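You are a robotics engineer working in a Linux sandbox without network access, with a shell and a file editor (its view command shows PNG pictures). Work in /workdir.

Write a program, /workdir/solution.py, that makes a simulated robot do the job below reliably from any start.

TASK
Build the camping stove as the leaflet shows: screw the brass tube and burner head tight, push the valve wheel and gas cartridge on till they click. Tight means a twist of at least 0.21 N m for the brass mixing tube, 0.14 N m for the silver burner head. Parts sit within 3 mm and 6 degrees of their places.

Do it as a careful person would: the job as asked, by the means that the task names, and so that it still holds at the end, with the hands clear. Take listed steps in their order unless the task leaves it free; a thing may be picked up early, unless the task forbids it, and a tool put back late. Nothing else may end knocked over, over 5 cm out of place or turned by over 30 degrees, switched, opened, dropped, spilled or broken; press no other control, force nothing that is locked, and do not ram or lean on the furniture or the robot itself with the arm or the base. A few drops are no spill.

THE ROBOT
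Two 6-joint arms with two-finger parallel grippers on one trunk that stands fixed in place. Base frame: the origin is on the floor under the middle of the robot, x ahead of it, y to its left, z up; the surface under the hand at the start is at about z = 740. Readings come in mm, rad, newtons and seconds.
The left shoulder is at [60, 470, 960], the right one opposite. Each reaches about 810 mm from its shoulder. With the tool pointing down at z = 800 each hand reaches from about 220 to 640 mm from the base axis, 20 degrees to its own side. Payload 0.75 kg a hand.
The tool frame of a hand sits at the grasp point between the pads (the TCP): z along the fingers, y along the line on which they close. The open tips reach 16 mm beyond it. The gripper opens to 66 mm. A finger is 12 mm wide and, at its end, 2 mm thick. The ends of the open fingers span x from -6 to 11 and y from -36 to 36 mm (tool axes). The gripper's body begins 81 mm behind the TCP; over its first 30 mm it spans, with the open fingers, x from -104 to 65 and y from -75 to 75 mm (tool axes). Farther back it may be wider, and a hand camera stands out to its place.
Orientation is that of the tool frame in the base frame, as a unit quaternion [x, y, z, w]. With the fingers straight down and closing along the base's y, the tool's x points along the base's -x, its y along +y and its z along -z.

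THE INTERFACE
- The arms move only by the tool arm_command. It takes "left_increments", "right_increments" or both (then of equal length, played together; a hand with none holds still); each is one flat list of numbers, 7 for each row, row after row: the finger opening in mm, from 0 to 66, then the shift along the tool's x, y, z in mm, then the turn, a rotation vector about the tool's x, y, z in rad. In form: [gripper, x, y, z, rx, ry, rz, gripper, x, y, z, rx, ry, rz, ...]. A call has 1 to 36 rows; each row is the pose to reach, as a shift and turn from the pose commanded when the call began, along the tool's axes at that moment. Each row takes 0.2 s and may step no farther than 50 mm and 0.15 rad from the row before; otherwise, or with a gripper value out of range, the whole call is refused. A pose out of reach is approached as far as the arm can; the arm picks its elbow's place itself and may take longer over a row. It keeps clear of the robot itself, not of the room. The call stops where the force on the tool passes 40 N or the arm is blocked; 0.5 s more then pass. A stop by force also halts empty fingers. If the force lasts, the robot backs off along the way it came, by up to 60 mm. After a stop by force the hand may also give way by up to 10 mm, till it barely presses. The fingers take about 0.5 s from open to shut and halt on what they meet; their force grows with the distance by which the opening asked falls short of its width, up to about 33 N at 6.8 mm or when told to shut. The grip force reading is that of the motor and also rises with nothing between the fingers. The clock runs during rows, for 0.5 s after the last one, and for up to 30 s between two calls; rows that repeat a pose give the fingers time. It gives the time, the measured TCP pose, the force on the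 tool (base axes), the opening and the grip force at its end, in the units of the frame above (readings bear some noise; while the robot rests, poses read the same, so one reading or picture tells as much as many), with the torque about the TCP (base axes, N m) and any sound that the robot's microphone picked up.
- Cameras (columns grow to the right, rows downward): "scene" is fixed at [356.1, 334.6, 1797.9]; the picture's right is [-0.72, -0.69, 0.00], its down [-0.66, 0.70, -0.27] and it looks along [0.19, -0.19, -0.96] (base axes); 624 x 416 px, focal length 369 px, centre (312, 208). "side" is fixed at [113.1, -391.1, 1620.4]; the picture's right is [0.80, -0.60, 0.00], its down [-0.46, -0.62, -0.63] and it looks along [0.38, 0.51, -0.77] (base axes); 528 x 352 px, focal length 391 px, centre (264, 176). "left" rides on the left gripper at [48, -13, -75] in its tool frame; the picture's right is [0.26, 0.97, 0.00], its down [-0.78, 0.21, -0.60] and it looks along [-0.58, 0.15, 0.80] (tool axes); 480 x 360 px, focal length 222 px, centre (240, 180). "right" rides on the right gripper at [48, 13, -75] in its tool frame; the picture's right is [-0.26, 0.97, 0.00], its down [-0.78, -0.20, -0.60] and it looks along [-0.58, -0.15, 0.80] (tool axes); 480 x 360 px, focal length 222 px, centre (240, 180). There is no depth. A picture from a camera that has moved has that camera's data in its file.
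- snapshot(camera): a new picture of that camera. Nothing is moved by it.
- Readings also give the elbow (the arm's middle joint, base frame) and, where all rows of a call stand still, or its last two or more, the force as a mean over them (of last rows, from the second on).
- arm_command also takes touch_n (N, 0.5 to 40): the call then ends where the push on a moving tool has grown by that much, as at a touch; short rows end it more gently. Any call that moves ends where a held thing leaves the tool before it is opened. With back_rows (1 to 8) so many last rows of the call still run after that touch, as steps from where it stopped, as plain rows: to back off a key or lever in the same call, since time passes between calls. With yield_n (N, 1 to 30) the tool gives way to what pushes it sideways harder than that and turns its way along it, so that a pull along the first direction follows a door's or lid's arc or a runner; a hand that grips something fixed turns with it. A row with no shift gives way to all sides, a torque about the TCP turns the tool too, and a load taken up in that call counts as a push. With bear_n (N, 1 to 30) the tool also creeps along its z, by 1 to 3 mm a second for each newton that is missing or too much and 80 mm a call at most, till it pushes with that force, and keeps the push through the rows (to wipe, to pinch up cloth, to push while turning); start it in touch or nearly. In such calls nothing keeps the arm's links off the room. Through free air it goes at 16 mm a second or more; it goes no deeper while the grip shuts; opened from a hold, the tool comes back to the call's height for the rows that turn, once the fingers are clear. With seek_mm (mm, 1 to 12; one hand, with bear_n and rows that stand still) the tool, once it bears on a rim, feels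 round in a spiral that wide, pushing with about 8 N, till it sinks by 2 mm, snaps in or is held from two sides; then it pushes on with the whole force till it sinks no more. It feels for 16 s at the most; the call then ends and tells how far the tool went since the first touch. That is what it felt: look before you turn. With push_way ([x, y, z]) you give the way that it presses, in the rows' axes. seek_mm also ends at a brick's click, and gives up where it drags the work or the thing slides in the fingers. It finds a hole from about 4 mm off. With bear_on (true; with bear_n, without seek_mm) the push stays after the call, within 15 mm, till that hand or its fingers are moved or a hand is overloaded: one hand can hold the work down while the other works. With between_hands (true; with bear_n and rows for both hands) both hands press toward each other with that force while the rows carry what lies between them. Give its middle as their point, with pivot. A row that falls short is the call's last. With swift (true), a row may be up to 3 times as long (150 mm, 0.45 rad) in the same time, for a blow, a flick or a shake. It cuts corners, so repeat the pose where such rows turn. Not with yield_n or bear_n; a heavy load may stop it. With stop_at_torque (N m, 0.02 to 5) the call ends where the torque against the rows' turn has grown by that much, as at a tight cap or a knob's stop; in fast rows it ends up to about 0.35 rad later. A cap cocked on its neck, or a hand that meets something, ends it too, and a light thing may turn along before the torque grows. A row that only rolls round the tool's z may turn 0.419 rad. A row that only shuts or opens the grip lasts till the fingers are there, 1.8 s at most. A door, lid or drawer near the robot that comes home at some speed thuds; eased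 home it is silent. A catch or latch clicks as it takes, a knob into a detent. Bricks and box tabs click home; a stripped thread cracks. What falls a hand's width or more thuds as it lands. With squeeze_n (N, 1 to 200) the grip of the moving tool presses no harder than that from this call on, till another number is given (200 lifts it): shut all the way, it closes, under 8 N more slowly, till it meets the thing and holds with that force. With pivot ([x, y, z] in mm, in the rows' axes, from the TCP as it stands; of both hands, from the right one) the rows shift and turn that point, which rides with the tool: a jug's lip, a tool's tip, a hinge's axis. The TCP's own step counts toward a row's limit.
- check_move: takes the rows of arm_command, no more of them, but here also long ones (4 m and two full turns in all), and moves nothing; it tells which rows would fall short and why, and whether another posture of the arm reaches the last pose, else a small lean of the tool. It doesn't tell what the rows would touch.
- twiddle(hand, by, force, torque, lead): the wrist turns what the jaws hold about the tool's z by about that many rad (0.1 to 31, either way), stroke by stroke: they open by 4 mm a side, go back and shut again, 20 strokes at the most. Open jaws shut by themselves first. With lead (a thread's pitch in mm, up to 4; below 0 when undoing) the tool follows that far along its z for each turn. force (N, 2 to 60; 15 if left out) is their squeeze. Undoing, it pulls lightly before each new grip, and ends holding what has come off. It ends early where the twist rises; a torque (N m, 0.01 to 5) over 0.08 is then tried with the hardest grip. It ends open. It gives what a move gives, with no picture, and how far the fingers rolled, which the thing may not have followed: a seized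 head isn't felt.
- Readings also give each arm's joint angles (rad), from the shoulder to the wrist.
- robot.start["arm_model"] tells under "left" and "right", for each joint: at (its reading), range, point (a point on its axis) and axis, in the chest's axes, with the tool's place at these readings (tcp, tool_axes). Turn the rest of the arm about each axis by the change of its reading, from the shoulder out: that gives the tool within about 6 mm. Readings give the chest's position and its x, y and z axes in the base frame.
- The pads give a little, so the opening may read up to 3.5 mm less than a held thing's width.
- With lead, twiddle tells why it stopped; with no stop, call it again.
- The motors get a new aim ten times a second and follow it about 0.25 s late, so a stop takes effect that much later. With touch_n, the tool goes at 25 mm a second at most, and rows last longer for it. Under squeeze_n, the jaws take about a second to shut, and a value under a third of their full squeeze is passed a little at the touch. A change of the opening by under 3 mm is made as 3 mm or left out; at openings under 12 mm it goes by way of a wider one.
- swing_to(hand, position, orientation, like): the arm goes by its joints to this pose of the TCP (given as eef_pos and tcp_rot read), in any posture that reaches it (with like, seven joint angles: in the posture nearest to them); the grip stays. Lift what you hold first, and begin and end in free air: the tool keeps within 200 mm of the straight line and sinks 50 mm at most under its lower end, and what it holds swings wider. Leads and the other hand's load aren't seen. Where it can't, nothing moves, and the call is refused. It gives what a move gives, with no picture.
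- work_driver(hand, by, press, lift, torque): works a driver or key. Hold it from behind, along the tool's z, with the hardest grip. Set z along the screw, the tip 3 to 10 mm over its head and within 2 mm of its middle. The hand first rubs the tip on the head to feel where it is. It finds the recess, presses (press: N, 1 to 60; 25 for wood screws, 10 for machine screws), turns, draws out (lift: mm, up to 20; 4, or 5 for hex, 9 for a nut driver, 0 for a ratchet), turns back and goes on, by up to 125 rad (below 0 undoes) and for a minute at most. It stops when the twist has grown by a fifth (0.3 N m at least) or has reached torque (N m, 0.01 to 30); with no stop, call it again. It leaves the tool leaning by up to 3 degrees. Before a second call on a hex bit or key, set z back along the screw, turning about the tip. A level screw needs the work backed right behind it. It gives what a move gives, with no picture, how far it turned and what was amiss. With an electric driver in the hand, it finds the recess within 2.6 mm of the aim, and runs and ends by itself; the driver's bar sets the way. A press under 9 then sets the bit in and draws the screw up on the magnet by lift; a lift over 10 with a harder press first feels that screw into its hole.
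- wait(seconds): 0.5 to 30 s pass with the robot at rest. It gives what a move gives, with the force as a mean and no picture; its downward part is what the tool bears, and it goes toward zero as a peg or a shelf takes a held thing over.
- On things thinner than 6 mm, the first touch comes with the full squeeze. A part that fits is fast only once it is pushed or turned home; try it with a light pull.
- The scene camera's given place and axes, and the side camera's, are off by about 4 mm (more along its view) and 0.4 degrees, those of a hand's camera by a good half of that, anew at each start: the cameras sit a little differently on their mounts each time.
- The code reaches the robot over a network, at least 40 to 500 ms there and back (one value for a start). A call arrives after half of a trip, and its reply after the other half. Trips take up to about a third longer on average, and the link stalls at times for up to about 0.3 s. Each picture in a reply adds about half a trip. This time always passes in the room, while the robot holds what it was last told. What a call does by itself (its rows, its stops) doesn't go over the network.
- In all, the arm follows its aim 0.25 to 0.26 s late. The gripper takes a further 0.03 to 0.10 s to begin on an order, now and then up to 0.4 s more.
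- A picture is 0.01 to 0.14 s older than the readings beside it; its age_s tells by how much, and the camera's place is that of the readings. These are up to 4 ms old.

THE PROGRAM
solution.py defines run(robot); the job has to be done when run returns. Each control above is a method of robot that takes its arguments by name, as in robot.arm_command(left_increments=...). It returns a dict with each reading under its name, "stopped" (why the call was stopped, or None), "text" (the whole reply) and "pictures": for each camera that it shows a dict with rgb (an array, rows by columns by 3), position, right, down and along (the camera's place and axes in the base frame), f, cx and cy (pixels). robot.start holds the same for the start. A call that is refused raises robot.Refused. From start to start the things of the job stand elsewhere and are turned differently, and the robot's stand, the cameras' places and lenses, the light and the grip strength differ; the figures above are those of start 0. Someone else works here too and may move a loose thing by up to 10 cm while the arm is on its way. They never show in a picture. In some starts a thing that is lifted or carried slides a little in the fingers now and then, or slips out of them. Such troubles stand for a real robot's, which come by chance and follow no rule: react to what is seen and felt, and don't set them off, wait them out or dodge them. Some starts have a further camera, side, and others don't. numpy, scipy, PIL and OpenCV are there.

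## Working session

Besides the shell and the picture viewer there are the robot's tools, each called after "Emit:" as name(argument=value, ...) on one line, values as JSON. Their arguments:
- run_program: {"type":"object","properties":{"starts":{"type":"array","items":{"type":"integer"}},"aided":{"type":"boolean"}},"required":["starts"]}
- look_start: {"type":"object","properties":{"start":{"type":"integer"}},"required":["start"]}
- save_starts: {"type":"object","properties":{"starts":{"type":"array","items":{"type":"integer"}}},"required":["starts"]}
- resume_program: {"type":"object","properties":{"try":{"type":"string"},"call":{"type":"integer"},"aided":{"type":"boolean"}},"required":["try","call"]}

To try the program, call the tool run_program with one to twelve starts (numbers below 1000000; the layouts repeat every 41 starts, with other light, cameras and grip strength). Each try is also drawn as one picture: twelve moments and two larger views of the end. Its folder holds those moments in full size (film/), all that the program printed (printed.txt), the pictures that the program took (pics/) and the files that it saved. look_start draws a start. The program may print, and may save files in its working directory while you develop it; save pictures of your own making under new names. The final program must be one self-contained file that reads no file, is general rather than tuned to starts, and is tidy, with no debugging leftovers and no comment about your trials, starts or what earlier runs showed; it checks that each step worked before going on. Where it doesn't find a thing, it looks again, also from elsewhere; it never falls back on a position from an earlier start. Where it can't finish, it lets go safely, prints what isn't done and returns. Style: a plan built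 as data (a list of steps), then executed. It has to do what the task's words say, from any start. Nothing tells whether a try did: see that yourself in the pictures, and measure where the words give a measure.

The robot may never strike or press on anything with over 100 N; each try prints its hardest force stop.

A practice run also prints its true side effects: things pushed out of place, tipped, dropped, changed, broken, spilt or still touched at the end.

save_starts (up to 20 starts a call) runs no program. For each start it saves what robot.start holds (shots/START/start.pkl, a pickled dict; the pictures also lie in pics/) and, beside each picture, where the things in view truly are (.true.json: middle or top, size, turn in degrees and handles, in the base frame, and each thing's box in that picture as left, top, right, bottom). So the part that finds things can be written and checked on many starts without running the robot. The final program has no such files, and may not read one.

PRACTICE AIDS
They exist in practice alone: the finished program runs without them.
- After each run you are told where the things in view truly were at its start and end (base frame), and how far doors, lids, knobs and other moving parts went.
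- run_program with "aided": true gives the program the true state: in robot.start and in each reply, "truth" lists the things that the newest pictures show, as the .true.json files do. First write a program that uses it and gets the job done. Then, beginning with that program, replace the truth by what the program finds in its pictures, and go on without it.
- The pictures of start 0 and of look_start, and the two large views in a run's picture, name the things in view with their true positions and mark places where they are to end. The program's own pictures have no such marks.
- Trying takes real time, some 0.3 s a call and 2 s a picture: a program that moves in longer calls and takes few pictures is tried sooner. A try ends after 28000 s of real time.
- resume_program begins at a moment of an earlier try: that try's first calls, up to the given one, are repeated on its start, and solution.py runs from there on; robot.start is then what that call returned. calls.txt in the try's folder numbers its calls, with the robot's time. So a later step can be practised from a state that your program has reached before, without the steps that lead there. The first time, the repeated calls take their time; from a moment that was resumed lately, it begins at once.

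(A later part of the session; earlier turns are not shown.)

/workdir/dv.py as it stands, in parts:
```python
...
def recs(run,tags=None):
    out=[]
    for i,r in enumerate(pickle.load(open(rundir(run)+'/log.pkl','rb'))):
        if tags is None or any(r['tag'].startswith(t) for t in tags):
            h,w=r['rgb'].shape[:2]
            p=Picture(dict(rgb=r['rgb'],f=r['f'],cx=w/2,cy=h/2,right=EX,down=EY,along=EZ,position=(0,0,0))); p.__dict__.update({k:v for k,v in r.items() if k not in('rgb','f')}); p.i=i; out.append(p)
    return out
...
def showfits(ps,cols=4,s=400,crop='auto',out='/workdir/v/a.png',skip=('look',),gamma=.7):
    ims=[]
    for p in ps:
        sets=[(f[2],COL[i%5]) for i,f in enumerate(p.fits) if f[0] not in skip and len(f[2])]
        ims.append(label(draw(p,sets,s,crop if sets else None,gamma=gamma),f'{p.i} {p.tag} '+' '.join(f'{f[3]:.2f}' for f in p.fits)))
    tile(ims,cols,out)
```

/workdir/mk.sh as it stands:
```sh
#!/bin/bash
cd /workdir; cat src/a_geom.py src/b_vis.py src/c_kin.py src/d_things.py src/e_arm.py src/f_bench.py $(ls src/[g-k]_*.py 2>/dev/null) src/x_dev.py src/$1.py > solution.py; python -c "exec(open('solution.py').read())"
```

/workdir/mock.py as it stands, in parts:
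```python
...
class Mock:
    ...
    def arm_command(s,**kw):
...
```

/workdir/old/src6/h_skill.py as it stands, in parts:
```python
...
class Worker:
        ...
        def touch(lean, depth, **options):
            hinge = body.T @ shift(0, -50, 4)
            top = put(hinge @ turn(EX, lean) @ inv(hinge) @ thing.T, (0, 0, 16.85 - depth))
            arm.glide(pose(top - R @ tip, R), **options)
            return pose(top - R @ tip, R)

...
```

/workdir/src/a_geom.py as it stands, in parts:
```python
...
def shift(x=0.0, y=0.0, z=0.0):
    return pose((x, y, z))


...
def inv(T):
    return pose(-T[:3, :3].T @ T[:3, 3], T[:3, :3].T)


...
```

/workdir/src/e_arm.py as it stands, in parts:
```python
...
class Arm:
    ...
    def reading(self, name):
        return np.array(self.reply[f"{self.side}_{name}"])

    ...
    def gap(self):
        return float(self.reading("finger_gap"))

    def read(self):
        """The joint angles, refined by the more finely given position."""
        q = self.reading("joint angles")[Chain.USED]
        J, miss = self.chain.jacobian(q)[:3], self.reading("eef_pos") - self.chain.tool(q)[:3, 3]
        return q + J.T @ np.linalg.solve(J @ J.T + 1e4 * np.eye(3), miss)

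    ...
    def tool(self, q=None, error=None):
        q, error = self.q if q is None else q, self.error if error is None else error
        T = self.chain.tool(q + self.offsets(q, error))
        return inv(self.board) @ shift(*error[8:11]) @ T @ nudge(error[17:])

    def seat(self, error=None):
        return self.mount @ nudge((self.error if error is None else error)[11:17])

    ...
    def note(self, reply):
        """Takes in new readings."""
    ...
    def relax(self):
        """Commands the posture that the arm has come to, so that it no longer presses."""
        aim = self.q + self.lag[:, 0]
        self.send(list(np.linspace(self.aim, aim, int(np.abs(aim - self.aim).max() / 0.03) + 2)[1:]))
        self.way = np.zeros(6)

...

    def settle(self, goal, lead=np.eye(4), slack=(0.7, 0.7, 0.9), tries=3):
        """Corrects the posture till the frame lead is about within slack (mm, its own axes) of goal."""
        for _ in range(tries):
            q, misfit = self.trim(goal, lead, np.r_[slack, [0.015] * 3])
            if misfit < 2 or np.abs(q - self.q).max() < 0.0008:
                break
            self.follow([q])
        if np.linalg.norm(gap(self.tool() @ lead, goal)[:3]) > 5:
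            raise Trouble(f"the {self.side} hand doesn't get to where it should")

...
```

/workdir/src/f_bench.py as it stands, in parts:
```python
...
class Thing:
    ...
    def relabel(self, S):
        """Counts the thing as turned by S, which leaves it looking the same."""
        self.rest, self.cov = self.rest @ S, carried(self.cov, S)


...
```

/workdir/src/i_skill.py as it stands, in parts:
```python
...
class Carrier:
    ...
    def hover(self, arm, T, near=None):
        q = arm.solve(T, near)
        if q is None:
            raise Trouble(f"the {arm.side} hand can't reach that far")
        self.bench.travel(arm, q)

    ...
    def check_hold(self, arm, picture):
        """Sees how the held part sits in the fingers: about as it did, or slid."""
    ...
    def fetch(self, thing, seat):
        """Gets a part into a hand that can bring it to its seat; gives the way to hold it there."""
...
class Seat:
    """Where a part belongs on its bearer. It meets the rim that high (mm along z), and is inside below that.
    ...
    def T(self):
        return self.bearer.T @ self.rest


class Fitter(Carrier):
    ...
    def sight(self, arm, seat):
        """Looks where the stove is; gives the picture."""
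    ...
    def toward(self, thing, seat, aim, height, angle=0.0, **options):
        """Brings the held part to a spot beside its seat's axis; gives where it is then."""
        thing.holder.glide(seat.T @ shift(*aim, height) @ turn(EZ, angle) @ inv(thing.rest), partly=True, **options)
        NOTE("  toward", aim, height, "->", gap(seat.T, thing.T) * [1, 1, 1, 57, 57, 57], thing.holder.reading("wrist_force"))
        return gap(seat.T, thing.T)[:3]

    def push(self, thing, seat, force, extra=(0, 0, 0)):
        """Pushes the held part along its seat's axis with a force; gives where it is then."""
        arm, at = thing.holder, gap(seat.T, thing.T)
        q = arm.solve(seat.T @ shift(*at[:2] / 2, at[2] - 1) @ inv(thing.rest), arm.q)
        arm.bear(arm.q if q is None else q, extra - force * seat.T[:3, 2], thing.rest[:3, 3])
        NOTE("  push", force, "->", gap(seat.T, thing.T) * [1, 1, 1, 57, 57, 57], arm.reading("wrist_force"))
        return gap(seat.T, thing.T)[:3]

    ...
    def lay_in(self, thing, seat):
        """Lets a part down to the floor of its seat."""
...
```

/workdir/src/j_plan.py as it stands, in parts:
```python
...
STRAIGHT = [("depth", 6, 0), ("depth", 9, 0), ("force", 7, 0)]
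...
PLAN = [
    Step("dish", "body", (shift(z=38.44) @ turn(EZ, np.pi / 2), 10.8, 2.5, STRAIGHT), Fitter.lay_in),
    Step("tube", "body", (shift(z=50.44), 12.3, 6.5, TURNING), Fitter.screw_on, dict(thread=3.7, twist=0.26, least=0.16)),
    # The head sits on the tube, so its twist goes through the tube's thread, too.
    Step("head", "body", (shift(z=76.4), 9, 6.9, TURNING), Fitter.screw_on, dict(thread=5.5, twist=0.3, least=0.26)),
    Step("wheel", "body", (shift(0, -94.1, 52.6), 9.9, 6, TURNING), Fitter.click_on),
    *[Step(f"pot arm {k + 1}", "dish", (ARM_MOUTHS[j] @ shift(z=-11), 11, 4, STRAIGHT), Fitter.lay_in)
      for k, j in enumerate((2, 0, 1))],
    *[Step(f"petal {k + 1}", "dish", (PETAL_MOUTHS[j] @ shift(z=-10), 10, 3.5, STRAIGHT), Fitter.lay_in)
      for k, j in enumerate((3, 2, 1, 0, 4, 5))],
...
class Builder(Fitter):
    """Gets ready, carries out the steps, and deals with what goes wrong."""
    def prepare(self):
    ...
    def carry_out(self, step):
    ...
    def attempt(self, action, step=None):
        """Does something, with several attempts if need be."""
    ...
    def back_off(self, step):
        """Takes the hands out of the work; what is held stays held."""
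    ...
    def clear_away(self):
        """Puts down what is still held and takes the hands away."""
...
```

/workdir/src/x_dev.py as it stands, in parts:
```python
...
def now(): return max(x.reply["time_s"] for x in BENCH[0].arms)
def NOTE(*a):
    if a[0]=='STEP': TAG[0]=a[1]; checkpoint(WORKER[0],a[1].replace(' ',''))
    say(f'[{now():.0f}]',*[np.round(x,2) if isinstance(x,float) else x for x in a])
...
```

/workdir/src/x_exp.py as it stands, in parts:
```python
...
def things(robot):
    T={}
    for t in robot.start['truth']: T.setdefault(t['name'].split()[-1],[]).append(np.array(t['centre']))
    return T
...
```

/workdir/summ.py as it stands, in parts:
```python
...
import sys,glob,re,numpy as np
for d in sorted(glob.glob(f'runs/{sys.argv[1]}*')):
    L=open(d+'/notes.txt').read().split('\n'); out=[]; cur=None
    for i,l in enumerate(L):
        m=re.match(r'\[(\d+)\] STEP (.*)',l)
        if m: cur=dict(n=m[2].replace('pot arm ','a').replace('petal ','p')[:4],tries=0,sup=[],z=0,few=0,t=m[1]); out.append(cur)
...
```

```bash
cd /workdir; cat > vf.py <<'EOF'
"""python vf.py RUN i j k ... [crop=x0,y0,x1,y1] : overlays of logged fits"""
exec(open('dv.py').read())
a=sys.argv[2:]; o=dict(x.split('=') for x in a if '=' in x); R=recs(sys.argv[1])
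ps=[R[int(i)] for i in a if '=' not in i]
showfits(ps,cols=int(o.get('cols',3)),s=int(o.get('s',400)) if 'crop' not in o else float(o.get('s',3)),crop=eval(o['crop']) if 'crop' in o else 'auto',skip=o.get('skip','look,far,body').split(','))
EOF
sed -n 8,32p dev.py; python vf.py 030_start8 96 100 106 crop=130,40,330,260 s=2.2
```

```text
def draw(pic,sets,s=3,crop=None,flip=True,gamma=0.7,grid=False):
    """sets: list of (pixels,colour)"""
    if crop=='auto':
        a=np.vstack([p for p,_ in sets]); lo=np.maximum(a.min(0)-15,0).astype(int); hi=np.minimum(a.max(0)+15,pic.size).astype(int); crop=(*lo,*hi)
    x0,y0,x1,y1=crop or (0,0,*pic.size)
    im=(255*(pic.rgb[y0:y1,x0:x1]/255.)**gamma).astype(np.uint8)
    if s>20: s=s/max(x1-x0,y1-y0)
    im=cv2.resize(im,None,fx=s,fy=s,interpolation=cv2.INTER_CUBIC)
    for px,c in sets:
        for u,v in px: cv2.circle(im,(int(((u-x0+.5)*s-.5)*16),int(((v-y0+.5)*s-.5)*16)),16,c,-1,cv2.LINE_AA,4)
    if flip: im=im[::-1,::-1].copy()
    if grid:
        for u in range((x0//20+1)*20,x1,20):
            X=int((u-x0+.5)*s); X=im.shape[1]-X if flip else X
            cv2.line(im,(X,0),(X,8),(255,0,255),1); cv2.putText(im,str(u),(X-12,20),0,.4,(255,0,255))
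        for v in range((y0//20+1)*20,y1,20):
            Y=int((v-y0+.5)*s); Y=im.shape[0]-Y if flip else Y
            cv2.line(im,(0,Y),(8,Y),(255,0,255),1); cv2.putText(im,str(v),(10,Y+4),0,.4,(255,0,255))
    return im
def tile(ims,cols=3,out='/workdir/v/a.png'):
    h=max(i.shape[0] for i in ims); w=max(i.shape[1] for i in ims)
    W=np.zeros((h*((len(ims)+cols-1)//cols),w*min(cols,len(ims)),3),np.uint8)
    for k,i in enumerate(ims): W[k//cols*h:k//cols*h+i.shape[0],k%cols*w:k%cols*w+i.shape[1]]=i
    cv2.imwrite(out,W[...,::-1])
COL=[(255,0,255),(0,255,0),(255,255,0),(0,255,255),(255,0,0)]
```

View /workdir/v/a.png

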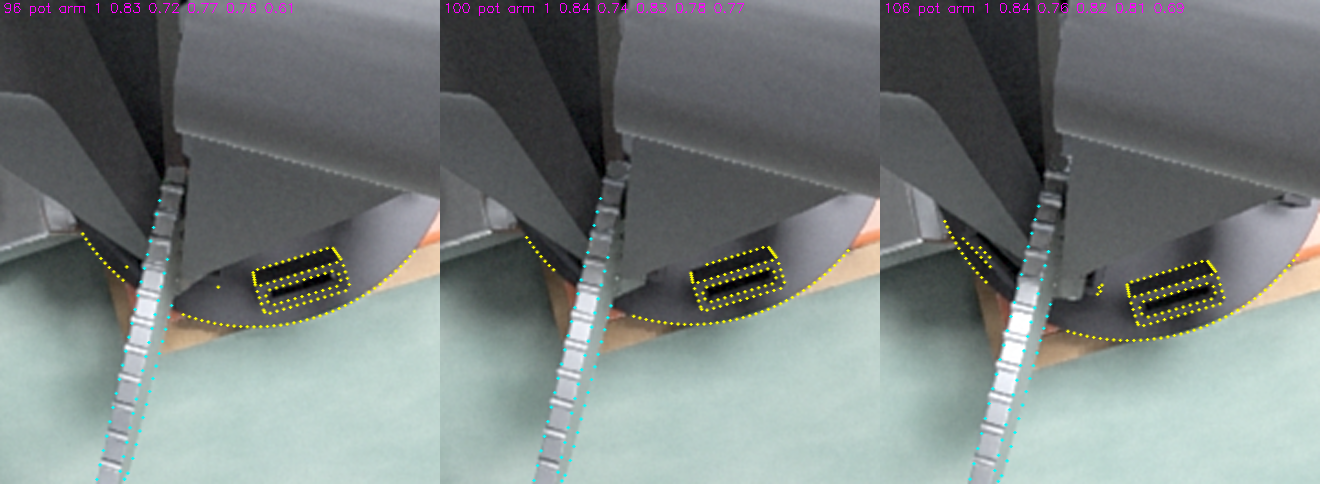

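```bash
cd /workdir; cat > ins.py <<'EOF'
"""python ins.py RUN : insertion tries per step"""
import sys,glob,re,numpy as np
for d in sorted(glob.glob(f'runs/{sys.argv[1]}*')):
    out=[]; cur=None
    for l in open(d+'/notes.txt'):
        m=re.match(r'\[(\d+)\] STEP (.*)',l)
        if m:
            n=m[2].replace('pot arm ','a').replace('petal ','p')[:4]
            if not cur or cur['n']!=n: cur=dict(n=n,e=[],tries=0,st=0,tilt=0,last=99); out.append(cur)
        m=re.match(r'\[\d+\] direct \S+ stretch (\S+) tilt (\S+)',l)
        if m: cur['st'],cur['tilt']=float(m[1]),float(m[2])
        m=re.match(r'\[\d+\]\s+toward \[(.*?)\] (\S+) -> \[(.*?)\]',l)
        if m:
            aim=np.r_[np.array(m[1].split(),float),float(m[2])]; at=np.array(m[3].split(),float)[:3]
            if cur['last']-aim[2]==4 and aim[2]>9: cur['e'].append(at-aim); cur['tries']+=1
            cur['last']=aim[2]
    print(d[-7:],' '.join(f"{c['n']}:{c['tries']}({c['st']:.0f},{c['tilt']:.0f},{np.sqrt(np.mean(np.square(c['e']))*3) if c['e'] else 0:.1f})" for c in out))
EOF
python ins.py 030; python ins.py 029
```

```text
_start0 dish:1(531,10,2.5) tube:1(532,10,1.6) head:1(535,10,0.9) whee:0(579,30,0.0) a1:1(541,20,2.5) a2:1(543,0,1.8) a3:1(550,10,1.1) p1:1(576,40,2.9) p2:1(570,10,4.2) p3:1(456,10,1.4) p4:1(441,10,1.5) p5:1(562,50,2.2) p6:1(519,10,1.5) cart:0(516,76,0.0)
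start17 dish:1(443,20,1.2) tube:1(478,10,1.3) head:1(518,0,3.8) whee:0(545,10,0.0) a1:1(523,10,1.1) a2:2(495,0,0.9) a3:1(506,0,2.1) p1:1(559,39,3.7) p2:22(560,3,3.2)
start20 dish:1(562,20,2.2) tube:2(524,10,1.6) head:1(561,20,1.8) whee:0(554,0,0.0) a1:1(565,10,0.9) a2:1(529,0,2.1) a3:1(553,0,2.6) p1:1(473,30,1.5) p2:1(579,10,1.9) p3:2(458,10,1.9) p4:2(438,0,2.1) p5:1(576,30,1.9) p6:1(534,0,2.8) cart:0(466,91,0.0)
_start8 dish:1(547,20,2.3) tube:1(543,20,5.2) head:1(547,20,3.0) whee:0(518,10,0.0) a1:14(584,27,2.0)
start17 dish:1(469,20,2.9) tube:1(479,10,2.5) head:1(519,0,0.6) whee:0(543,10,0.0) a1:0(522,10,0.0) a2:2(491,0,0.7) a3:1(506,0,1.1) p1:1(560,40,6.6) p2:0(515,10,0.0) p3:0(400,10,0.0) p4:0(386,10,0.0) p5:0(571,20,0.0) p6:0(509,0,0.0)
start18 dish:1(573,30,1.5) tube:1(516,0,0.9) head:1(565,30,2.5) whee:0(552,10,0.0) a1:2(489,0,1.6) a2:1(511,0,1.6) a3:1(558,0,1.6) p1:1(497,0,1.7) p2:1(563,20,1.3) p3:0(526,30,0.0)
start20 dish:1(561,20,2.1) tube:1(524,10,1.1) head:2(561,20,1.9) whee:0(553,0,0.0) a1:0(528,0,0.0) a2:1(553,0,4.4) a3:1(565,10,1.4) p1:1(532,0,1.1) p2:1(570,30,3.7) p3:0(485,30,0.0)
start22 dish:1(576,30,4.0) tube:1(566,30,5.7) head:1(517,0,1.5) whee:0(557,10,0.0) a1:1(487,0,1.2) a2:1(506,0,0.7) a3:1(556,0,1.9) p1:1(493,0,1.5) p2:1(557,20,2.5) p3:0(527,30,0.0)
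start34 dish:1(486,10,0.8) tube:1(509,0,2.3) head:1(513,0,1.1) whee:0(501,20,0.0) a1:1(554,0,3.0) a2:1(490,0,0.9) a3:1(509,0,1.0) p1:0(560,40,0.0)
start37 dish:1(454,10,1.9) tube:1(443,10,0.4) head:1(483,0,0.5) whee:0(557,20,0.0) a1:1(525,0,1.5) a2:1(456,0,1.9) a3:2(471,0,1.5) p1:2(577,20,2.4) p2:5(520,0,2.1) p3:2(369,10,2.3) p4:1(352,10,1.9) p5:1(557,10,2.0) p6:1(473,0,1.7) cart:0(469,75,0.0)
```

```bash
cd /workdir; python - <<'EOF'
p='/workdir/src/e_arm.py'; s=open(p).read()
s=s.replace('''def settle(self, goal, lead=np.eye(4), slack=(0.7, 0.7, 0.9), tries=3):''','''def settle(self, goal, lead=np.eye(4), slack=(0.7, 0.7, 0.9), tries=4):''')
s=s.replace("gap(self.tool() @ lead, goal)[:3]) > 5:","gap(self.tool() @ lead, goal)[:3]) > 9:")
open(p,'w').write(s)
p='/workdir/src/j_plan.py'; s=open(p).read()
s=s.replace("11, 4, STRAIGHT","11, 6.3, STRAIGHT").replace("10, 3.5, STRAIGHT","10, 5.3, STRAIGHT")
open(p,'w').write(s)
EOF
cat > src/e15.py <<'EOF'
def hop(W,thing,seat,arm):
    spots=np.mgrid[-5:5.1:0.25,-5:5.1:0.25].reshape(2,-1).T
    odds=(1+((spots/[1.5,1.0])**2).sum(1)/1.5)**-2; aim=np.zeros(2); drift=np.zeros(2); top=seat.rim; tol=np.array([1.6,1.2])
    for n in range(14):
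        arm.settle(seat.T@shift(*(aim-drift),top+2.5),thing.rest,slack=(0.6,0.4,1.2))
        first=gap(seat.T,thing.T)[:3]; NOTE('  settled',first)
        at=touch=W.toward(thing,seat,aim-drift,top-5,pace=.2,free=False)
        if at[2]>seat.inside: at=W.toward(thing,seat,aim-drift,top-9,pace=.2,free=False)
        if at[2]>seat.inside and (n==0 or at[2]<top-.8): at=W.push(thing,seat,7)
        if at[2]<seat.inside: return n+1
        top=np.clip(touch[2],seat.rim-3,seat.rim+3); c=touch[:2]-.3*(touch[:2]-first[:2]); drift=(drift+.5*(c-aim)).clip(-2,2)
        odds=odds*(1-.85*np.exp(-(((spots-c)/tol)**4).sum(1)))
        aim=spots[cv2.GaussianBlur(odds.reshape(41,41),(0,0),3.5).argmax()]
        W.toward(thing,seat,touch[:2],top+5,pace=.4,free=False)
        if n%4==3: W.check_hold(arm,W.sight(arm,seat))
    return 0
def seek(W,thing,seat,arm,force):
    arm.settle(seat.T@shift(0,0,seat.rim+2.5),thing.rest,slack=(0.6,0.4,1.2))
    at=W.toward(thing,seat,np.zeros(2),seat.rim-3,pace=.2,free=False)
    if at[2]<seat.inside: return -1
    way=-(inv(arm.tool(arm.q))@seat.T)[:3,2]; rows=[0.,0,0,0,0,0,0]*5
    r=W.robot.arm_command(**{f'{arm.side}_increments':rows},bear_n=force,seek_mm=5,push_way=[float(v) for v in way]); arm.note(r)
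    at=gap(seat.T,thing.T); NOTE('  sought',at*[1,1,1,57,57,57],arm.reading('wrist_force'),'gap',arm.gap)
    r=W.robot.arm_command(**{f'{arm.side}_increments':[float(v) for k in range(1,7) for v in(0,*(way*k*2),0,0,0)]},touch_n=1.0); arm.note(r)
    NOTE('  touched',gap(seat.T,thing.T)*[1,1,1,57,57,57],arm.reading('wrist_force'),r['stopped'])
    arm.aim=arm.q if r['stopped'] else arm.q+arm.lag[:,0]; arm.way=np.zeros(6)
    return int(at[2]<seat.inside)
def main(robot):
    W=Builder(robot); W.prepare(); W.attempt(lambda:W.carry_out(PLAN[0]),PLAN[0]); rng=np.random.default_rng(int(W.bench.left.board[0,3]))
    for step in (PLAN[4],PLAN[8],PLAN[9]):
        thing=W.things[step.part]; seat=Seat(W.things[step.bearer],*step.seat); NOTE('STEP',step.part); true=seat.rest
        try:
            way=W.fetch(thing,seat); arm=way.arm; thing.relabel(inv(way.turn))
            W.hover(arm,seat.T@shift(z=seat.rim+16)@inv(thing.rest),way.q)
            for k in range(7):
                if k%2==0: off=rng.choice([-1,1],2)*[rng.uniform(0,3.5),rng.uniform(1.2,2.6)]*(k<6)
                seat.rest=true@shift(*off); W.check_hold(arm,W.sight(arm,seat)); before=thing.rest
                W.toward(thing,seat,np.zeros(2),seat.rim+5,pace=.4); t=now()
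                res=hop(W,thing,seat,arm) if k%2==0 else seek(W,thing,seat,arm,5)
                at=gap(seat.bearer.T@true,thing.T)[:3]; t=now()-t
                if k==6: break
                arm.relax(); seat.rest=true; W.toward(thing,seat,at[:2]/2,seat.rim+16,pace=.4,free=False); W.check_hold(arm,W.sight(arm,seat))
                NOTE('RESULT',step.part,'hop' if k%2==0 else 'seek',off,res,t,'at',at,'slid',(gap(before,thing.rest)*[1,1,1,57,57,57])[[0,2,4]])
            W.lay_in(thing,seat)
        except Trouble as e: NOTE('TROUBLE',e); W.back_off(step); W.clear_away()
EOF
./mk.sh e15
```

```text
(no output)
```

Emit:
run_program(starts=[8,17,18,37])

```text
start 8: the program ran to its end; ended at 823 s after 446 calls; force stops 0; side effects: none; picture: runs/031_start8/film.png
truly, at the start (base frame, mm): black slotted dish middle [476.0, -485.0, 763.0], turned 84.0 degrees; steel pot arm middle [423.0, 289.0, 789.0], turned 0.0 degrees; steel pot arm middle [423.0, 239.0, 789.0], turned 0.0 degrees; steel pot arm middle [423.0, 189.0, 789.0], turned 0.0 degrees; gold wind petal middle [558.0, 324.0, 784.0], turned 0.0 degrees; gold wind petal middle [558.0, 284.0, 784.0], turned 0.0 degrees; gold wind petal middle [558.0, 244.0, 784.0], turned 0.0 degrees; gold wind petal middle [558.0, 204.0, 784.0], turned 0.0 degrees; gold wind petal middle [558.0, 164.0, 784.0], turned 0.0 degrees; gold wind petal middle [558.0, 124.0, 784.0], turned 0.0 degrees; brass mixing tube middle [377.0, -6.0, 772.0], turned 68.0 degrees; silver burner head middle [408.0, -83.0, 762.0], turned -163.0 degrees; black valve wheel middle [520.0, -167.0, 763.0], turned -139.0 degrees; blue gas cartridge middle [623.0, -233.0, 787.0], turned -180.0 degrees; orange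 stove body middle [508.0, -33.0, 786.0], turned -90.0 degrees; stove board middle [508.0, -60.0, 753.0], turned -90.0 degrees
truly, at the end (base frame, mm): black slotted dish middle [464.0, -13.0, 801.0], turned 33.0 degrees; steel pot arm middle [354.0, 266.0, 789.0], turned 5.0 degrees; steel pot arm middle [359.0, 216.0, 789.0], turned 5.0 degrees; steel pot arm middle [507.0, -35.0, 831.0], turned -27.0 degrees; gold wind petal middle [485.0, 313.0, 784.0], turned 5.0 degrees; gold wind petal middle [489.0, 273.0, 784.0], turned 5.0 degrees; gold wind petal middle [492.0, 233.0, 784.0], turned 5.0 degrees; gold wind petal middle [403.0, -16.0, 825.0], turned -87.0 degrees; gold wind petal middle [499.0, 153.0, 784.0], turned 5.0 degrees; gold wind petal middle [503.0, 113.0, 784.0], turned 5.0 degrees; brass mixing tube middle [336.0, -29.0, 772.0], turned 73.0 degrees; silver burner head middle [372.0, -104.0, 762.0], turned -158.0 degrees; black valve wheel middle [490.0, -178.0, 763.0], turned -134.0 degrees; blue gas cartridge middle [599.0, -236.0, 788.0], turned 5.0 degrees; orange stove body middle [466.0, -46.0, 786.0], turned -85.0 degrees; stove board middle [469.0, -73.0, 753.0], turned -85.0 degrees

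start 17: the program ran to its end; ended at 890 s after 427 calls; force stops 0; side effects: none; picture: runs/031_start17/film.png
truly, at the start (base frame, mm): black slotted dish middle [428.0, -326.0, 763.0], turned -40.0 degrees; steel pot arm middle [373.0, 439.0, 789.0], turned 0.0 degrees; steel pot arm middle [373.0, 389.0, 789.0], turned 0.0 degrees; steel pot arm middle [373.0, 339.0, 789.0], turned 0.0 degrees; gold wind petal middle [508.0, 474.0, 784.0], turned 0.0 degrees; gold wind petal middle [508.0, 434.0, 784.0], turned 0.0 degrees; gold wind petal middle [508.0, 394.0, 784.0], turned 0.0 degrees; gold wind petal middle [508.0, 354.0, 784.0], turned 0.0 degrees; gold wind petal middle [508.0, 314.0, 784.0], turned 0.0 degrees; gold wind petal middle [508.0, 274.0, 784.0], turned 0.0 degrees; brass mixing tube middle [475.0, -82.0, 772.0], turned -145.0 degrees; silver burner head middle [323.0, 101.0, 762.0], turned 143.0 degrees; black valve wheel middle [346.0, 15.0, 763.0], turned 180.0 degrees; blue gas cartridge middle [573.0, -83.0, 787.0], turned -180.0 degrees; orange stove body middle [458.0, 117.0, 786.0], turned -90.0 degrees; stove board middle [458.0, 90.0, 753.0], turned -90.0 degrees
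truly, at the end (base frame, mm): black slotted dish middle [459.0, 150.0, 801.0], turned 30.0 degrees; steel pot arm middle [374.0, 437.0, 789.0], turned 0.0 degrees; steel pot arm middle [374.0, 387.0, 789.0], turned 0.0 degrees; steel pot arm middle [501.0, 124.0, 831.0], turned -30.0 degrees; gold wind petal middle [508.0, 473.0, 784.0], turned 0.0 degrees; gold wind petal middle [508.0, 433.0, 784.0], turned 0.0 degrees; gold wind petal middle [508.0, 393.0, 784.0], turned 0.0 degrees; gold wind petal middle [398.0, 156.0, 825.0], turned -68.0 degrees; gold wind petal middle [429.0, 98.0, 825.0], turned -30.0 degrees; gold wind petal middle [508.0, 273.0, 784.0], turned 0.0 degrees; brass mixing tube middle [475.0, -82.0, 772.0], turned -145.0 degrees; silver burner head middle [323.0, 101.0, 762.0], turned 143.0 degrees; black valve wheel middle [346.0, 15.0, 763.0], turned 180.0 degrees; blue gas cartridge middle [573.0, -83.0, 787.0], turned -180.0 degrees; orange stove body middle [459.0, 116.0, 786.0], turned -90.0 degrees; stove board middle [458.0, 90.0, 753.0], turned -90.0 degrees

start 18: the program ran to its end; ended at 1029 s after 561 calls; force stops 0; side effects: none; picture: runs/031_start18/film.png
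truly, at the start (base frame, mm): black slotted dish middle [378.0, -362.0, 763.0], turned 93.0 degrees; steel pot arm middle [324.0, 389.0, 789.0], turned 0.0 degrees; steel pot arm middle [324.0, 339.0, 789.0], turned 0.0 degrees; steel pot arm middle [324.0, 289.0, 789.0], turned 0.0 degrees; gold wind petal middle [458.0, 424.0, 784.0], turned 0.0 degrees; gold wind petal middle [458.0, 384.0, 784.0], turned 0.0 degrees; gold wind petal middle [458.0, 344.0, 784.0], turned 0.0 degrees; gold wind petal middle [458.0, 304.0, 784.0], turned 0.0 degrees; gold wind petal middle [458.0, 264.0, 784.0], turned 0.0 degrees; gold wind petal middle [458.0, 224.0, 784.0], turned 0.0 degrees; brass mixing tube middle [274.0, 95.0, 772.0], turned -3.0 degrees; silver burner head middle [388.0, -101.0, 762.0], turned 123.0 degrees; black valve wheel middle [311.0, 33.0, 763.0], turned -142.0 degrees; blue gas cartridge middle [523.0, -133.0, 787.0], turned -180.0 degrees; orange stove body middle [408.0, 66.0, 786.0], turned -90.0 degrees; stove board middle [408.0, 40.0, 753.0], turned -90.0 degrees
truly, at the end (base frame, mm): black slotted dish middle [410.0, 100.0, 801.0], turned -90.0 degrees; steel pot arm middle [324.0, 387.0, 789.0], turned 0.0 degrees; steel pot arm middle [324.0, 337.0, 789.0], turned 0.0 degrees; steel pot arm middle [453.0, 77.0, 831.0], turned -30.0 degrees; gold wind petal middle [459.0, 422.0, 784.0], turned 0.0 degrees; gold wind petal middle [459.0, 382.0, 784.0], turned 0.0 degrees; gold wind petal middle [459.0, 342.0, 784.0], turned 0.0 degrees; gold wind petal middle [348.0, 105.0, 825.0], turned -68.0 degrees; gold wind petal middle [388.0, 40.0, 827.0], turned -14.0 degrees; gold wind petal middle [459.0, 222.0, 784.0], turned 0.0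 degrees; brass mixing tube middle [275.0, 95.0, 772.0], turned -3.0 degrees; silver burner head middle [389.0, -101.0, 762.0], turned 123.0 degrees; black valve wheel middle [312.0, 33.0, 763.0], turned -142.0 degrees; blue gas cartridge middle [524.0, -134.0, 787.0], turned -180.0 degrees; orange stove body middle [409.0, 66.0, 786.0], turned -90.0 degrees; stove board middle [409.0, 40.0, 753.0], turned -90.0 degrees

start 37: the program ran to its end; ended at 935 s after 432 calls; force stops 0; side effects: none; picture: runs/031_start37/film.png
truly, at the start (base frame, mm): black slotted dish middle [437.0, -316.0, 763.0], turned 14.0 degrees; steel pot arm middle [324.0, 439.0, 789.0], turned 0.0 degrees; steel pot arm middle [324.0, 389.0, 789.0], turned 0.0 degrees; steel pot arm middle [324.0, 339.0, 789.0], turned 0.0 degrees; gold wind petal middle [458.0, 474.0, 784.0], turned 0.0 degrees; gold wind petal middle [458.0, 434.0, 784.0], turned 0.0 degrees; gold wind petal middle [458.0, 394.0, 784.0], turned 0.0 degrees; gold wind petal middle [458.0, 354.0, 784.0], turned 0.0 degrees; gold wind petal middle [458.0, 314.0, 784.0], turned 0.0 degrees; gold wind petal middle [458.0, 274.0, 784.0], turned 0.0 degrees; brass mixing tube middle [501.0, 80.0, 772.0], turned -12.0 degrees; silver burner head middle [273.0, 129.0, 762.0], turned -13.0 degrees; black valve wheel middle [392.0, -179.0, 763.0], turned 143.0 degrees; blue gas cartridge middle [523.0, -83.0, 787.0], turned -180.0 degrees; stove board middle [408.0, 90.0, 753.0], turned -90.0 degrees; orange stove body middle [408.0, 116.0, 786.0], turned -90.0 degrees
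truly, at the end (base frame, mm): black slotted dish middle [408.0, 150.0, 801.0], turned 148.0 degrees; steel pot arm middle [324.0, 437.0, 789.0], turned 0.0 degrees; steel pot arm middle [324.0, 387.0, 789.0], turned 0.0 degrees; steel pot arm middle [449.0, 122.0, 831.0], turned -32.0 degrees; gold wind petal middle [458.0, 472.0, 784.0], turned 0.0 degrees; gold wind petal middle [458.0, 432.0, 784.0], turned 0.0 degrees; gold wind petal middle [458.0, 392.0, 784.0], turned 0.0 degrees; gold wind petal middle [348.0, 152.0, 825.0], turned -92.0 degrees; gold wind petal middle [376.0, 98.0, 825.0], turned -32.0 degrees; gold wind petal middle [458.0, 272.0, 784.0], turned 0.0 degrees; brass mixing tube middle [501.0, 80.0, 772.0], turned -12.0 degrees; silver burner head middle [273.0, 129.0, 762.0], turned -13.0 degrees; black valve wheel middle [392.0, -179.0, 763.0], turned 143.0 degrees; blue gas cartridge middle [523.0, -84.0, 787.0], turned -180.0 degrees; orange stove body middle [408.0, 116.0, 786.0], turned -91.0 degrees; stove board middle [408.0, 90.0, 753.0], turned -90.0 degrees
```

```bash
cd /workdir && ls && wc -l src/*.py && cat mk.sh
```

```text
ba.py
ba_body.py
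ba_dish.py
ba_finger.py
ba_plate.py
dev.py
dv.py
ins.py
mk.sh
mk2.sh
mock.py
mont.py
old
ortho.py
pics
runs
shots
solution.py
src
start0
summ.py
t.py
t10.py
t11.py
t12.py
t13.py
t14.py
t15.py
t16.py
t17.py
t18.py
t2.py
t3.py
t4.py
t5.py
t6.py
t7.py
t8.py
t9.py
v
vf.py
   222 src/a_geom.py
   168 src/b_vis.py
    73 src/c_kin.py
   122 src/d_things.py
     1 src/e14.py
    45 src/e15.py
   243 src/e_arm.py
    41 src/explib.py
   213 src/f_bench.py
   224 src/g_grasp.py
   178 src/h_find.py
   336 src/i_skill.py
   161 src/j_plan.py
    55 src/x_dev.py
    49 src/x_exp.py
  2131 total
#!/bin/bash
cd /workdir; cat src/a_geom.py src/b_vis.py src/c_kin.py src/d_things.py src/e_arm.py src/f_bench.py $(ls src/[g-k]_*.py 2>/dev/null) src/x_dev.py src/$1.py > solution.py; python -c "exec(open('solution.py').read())"
```

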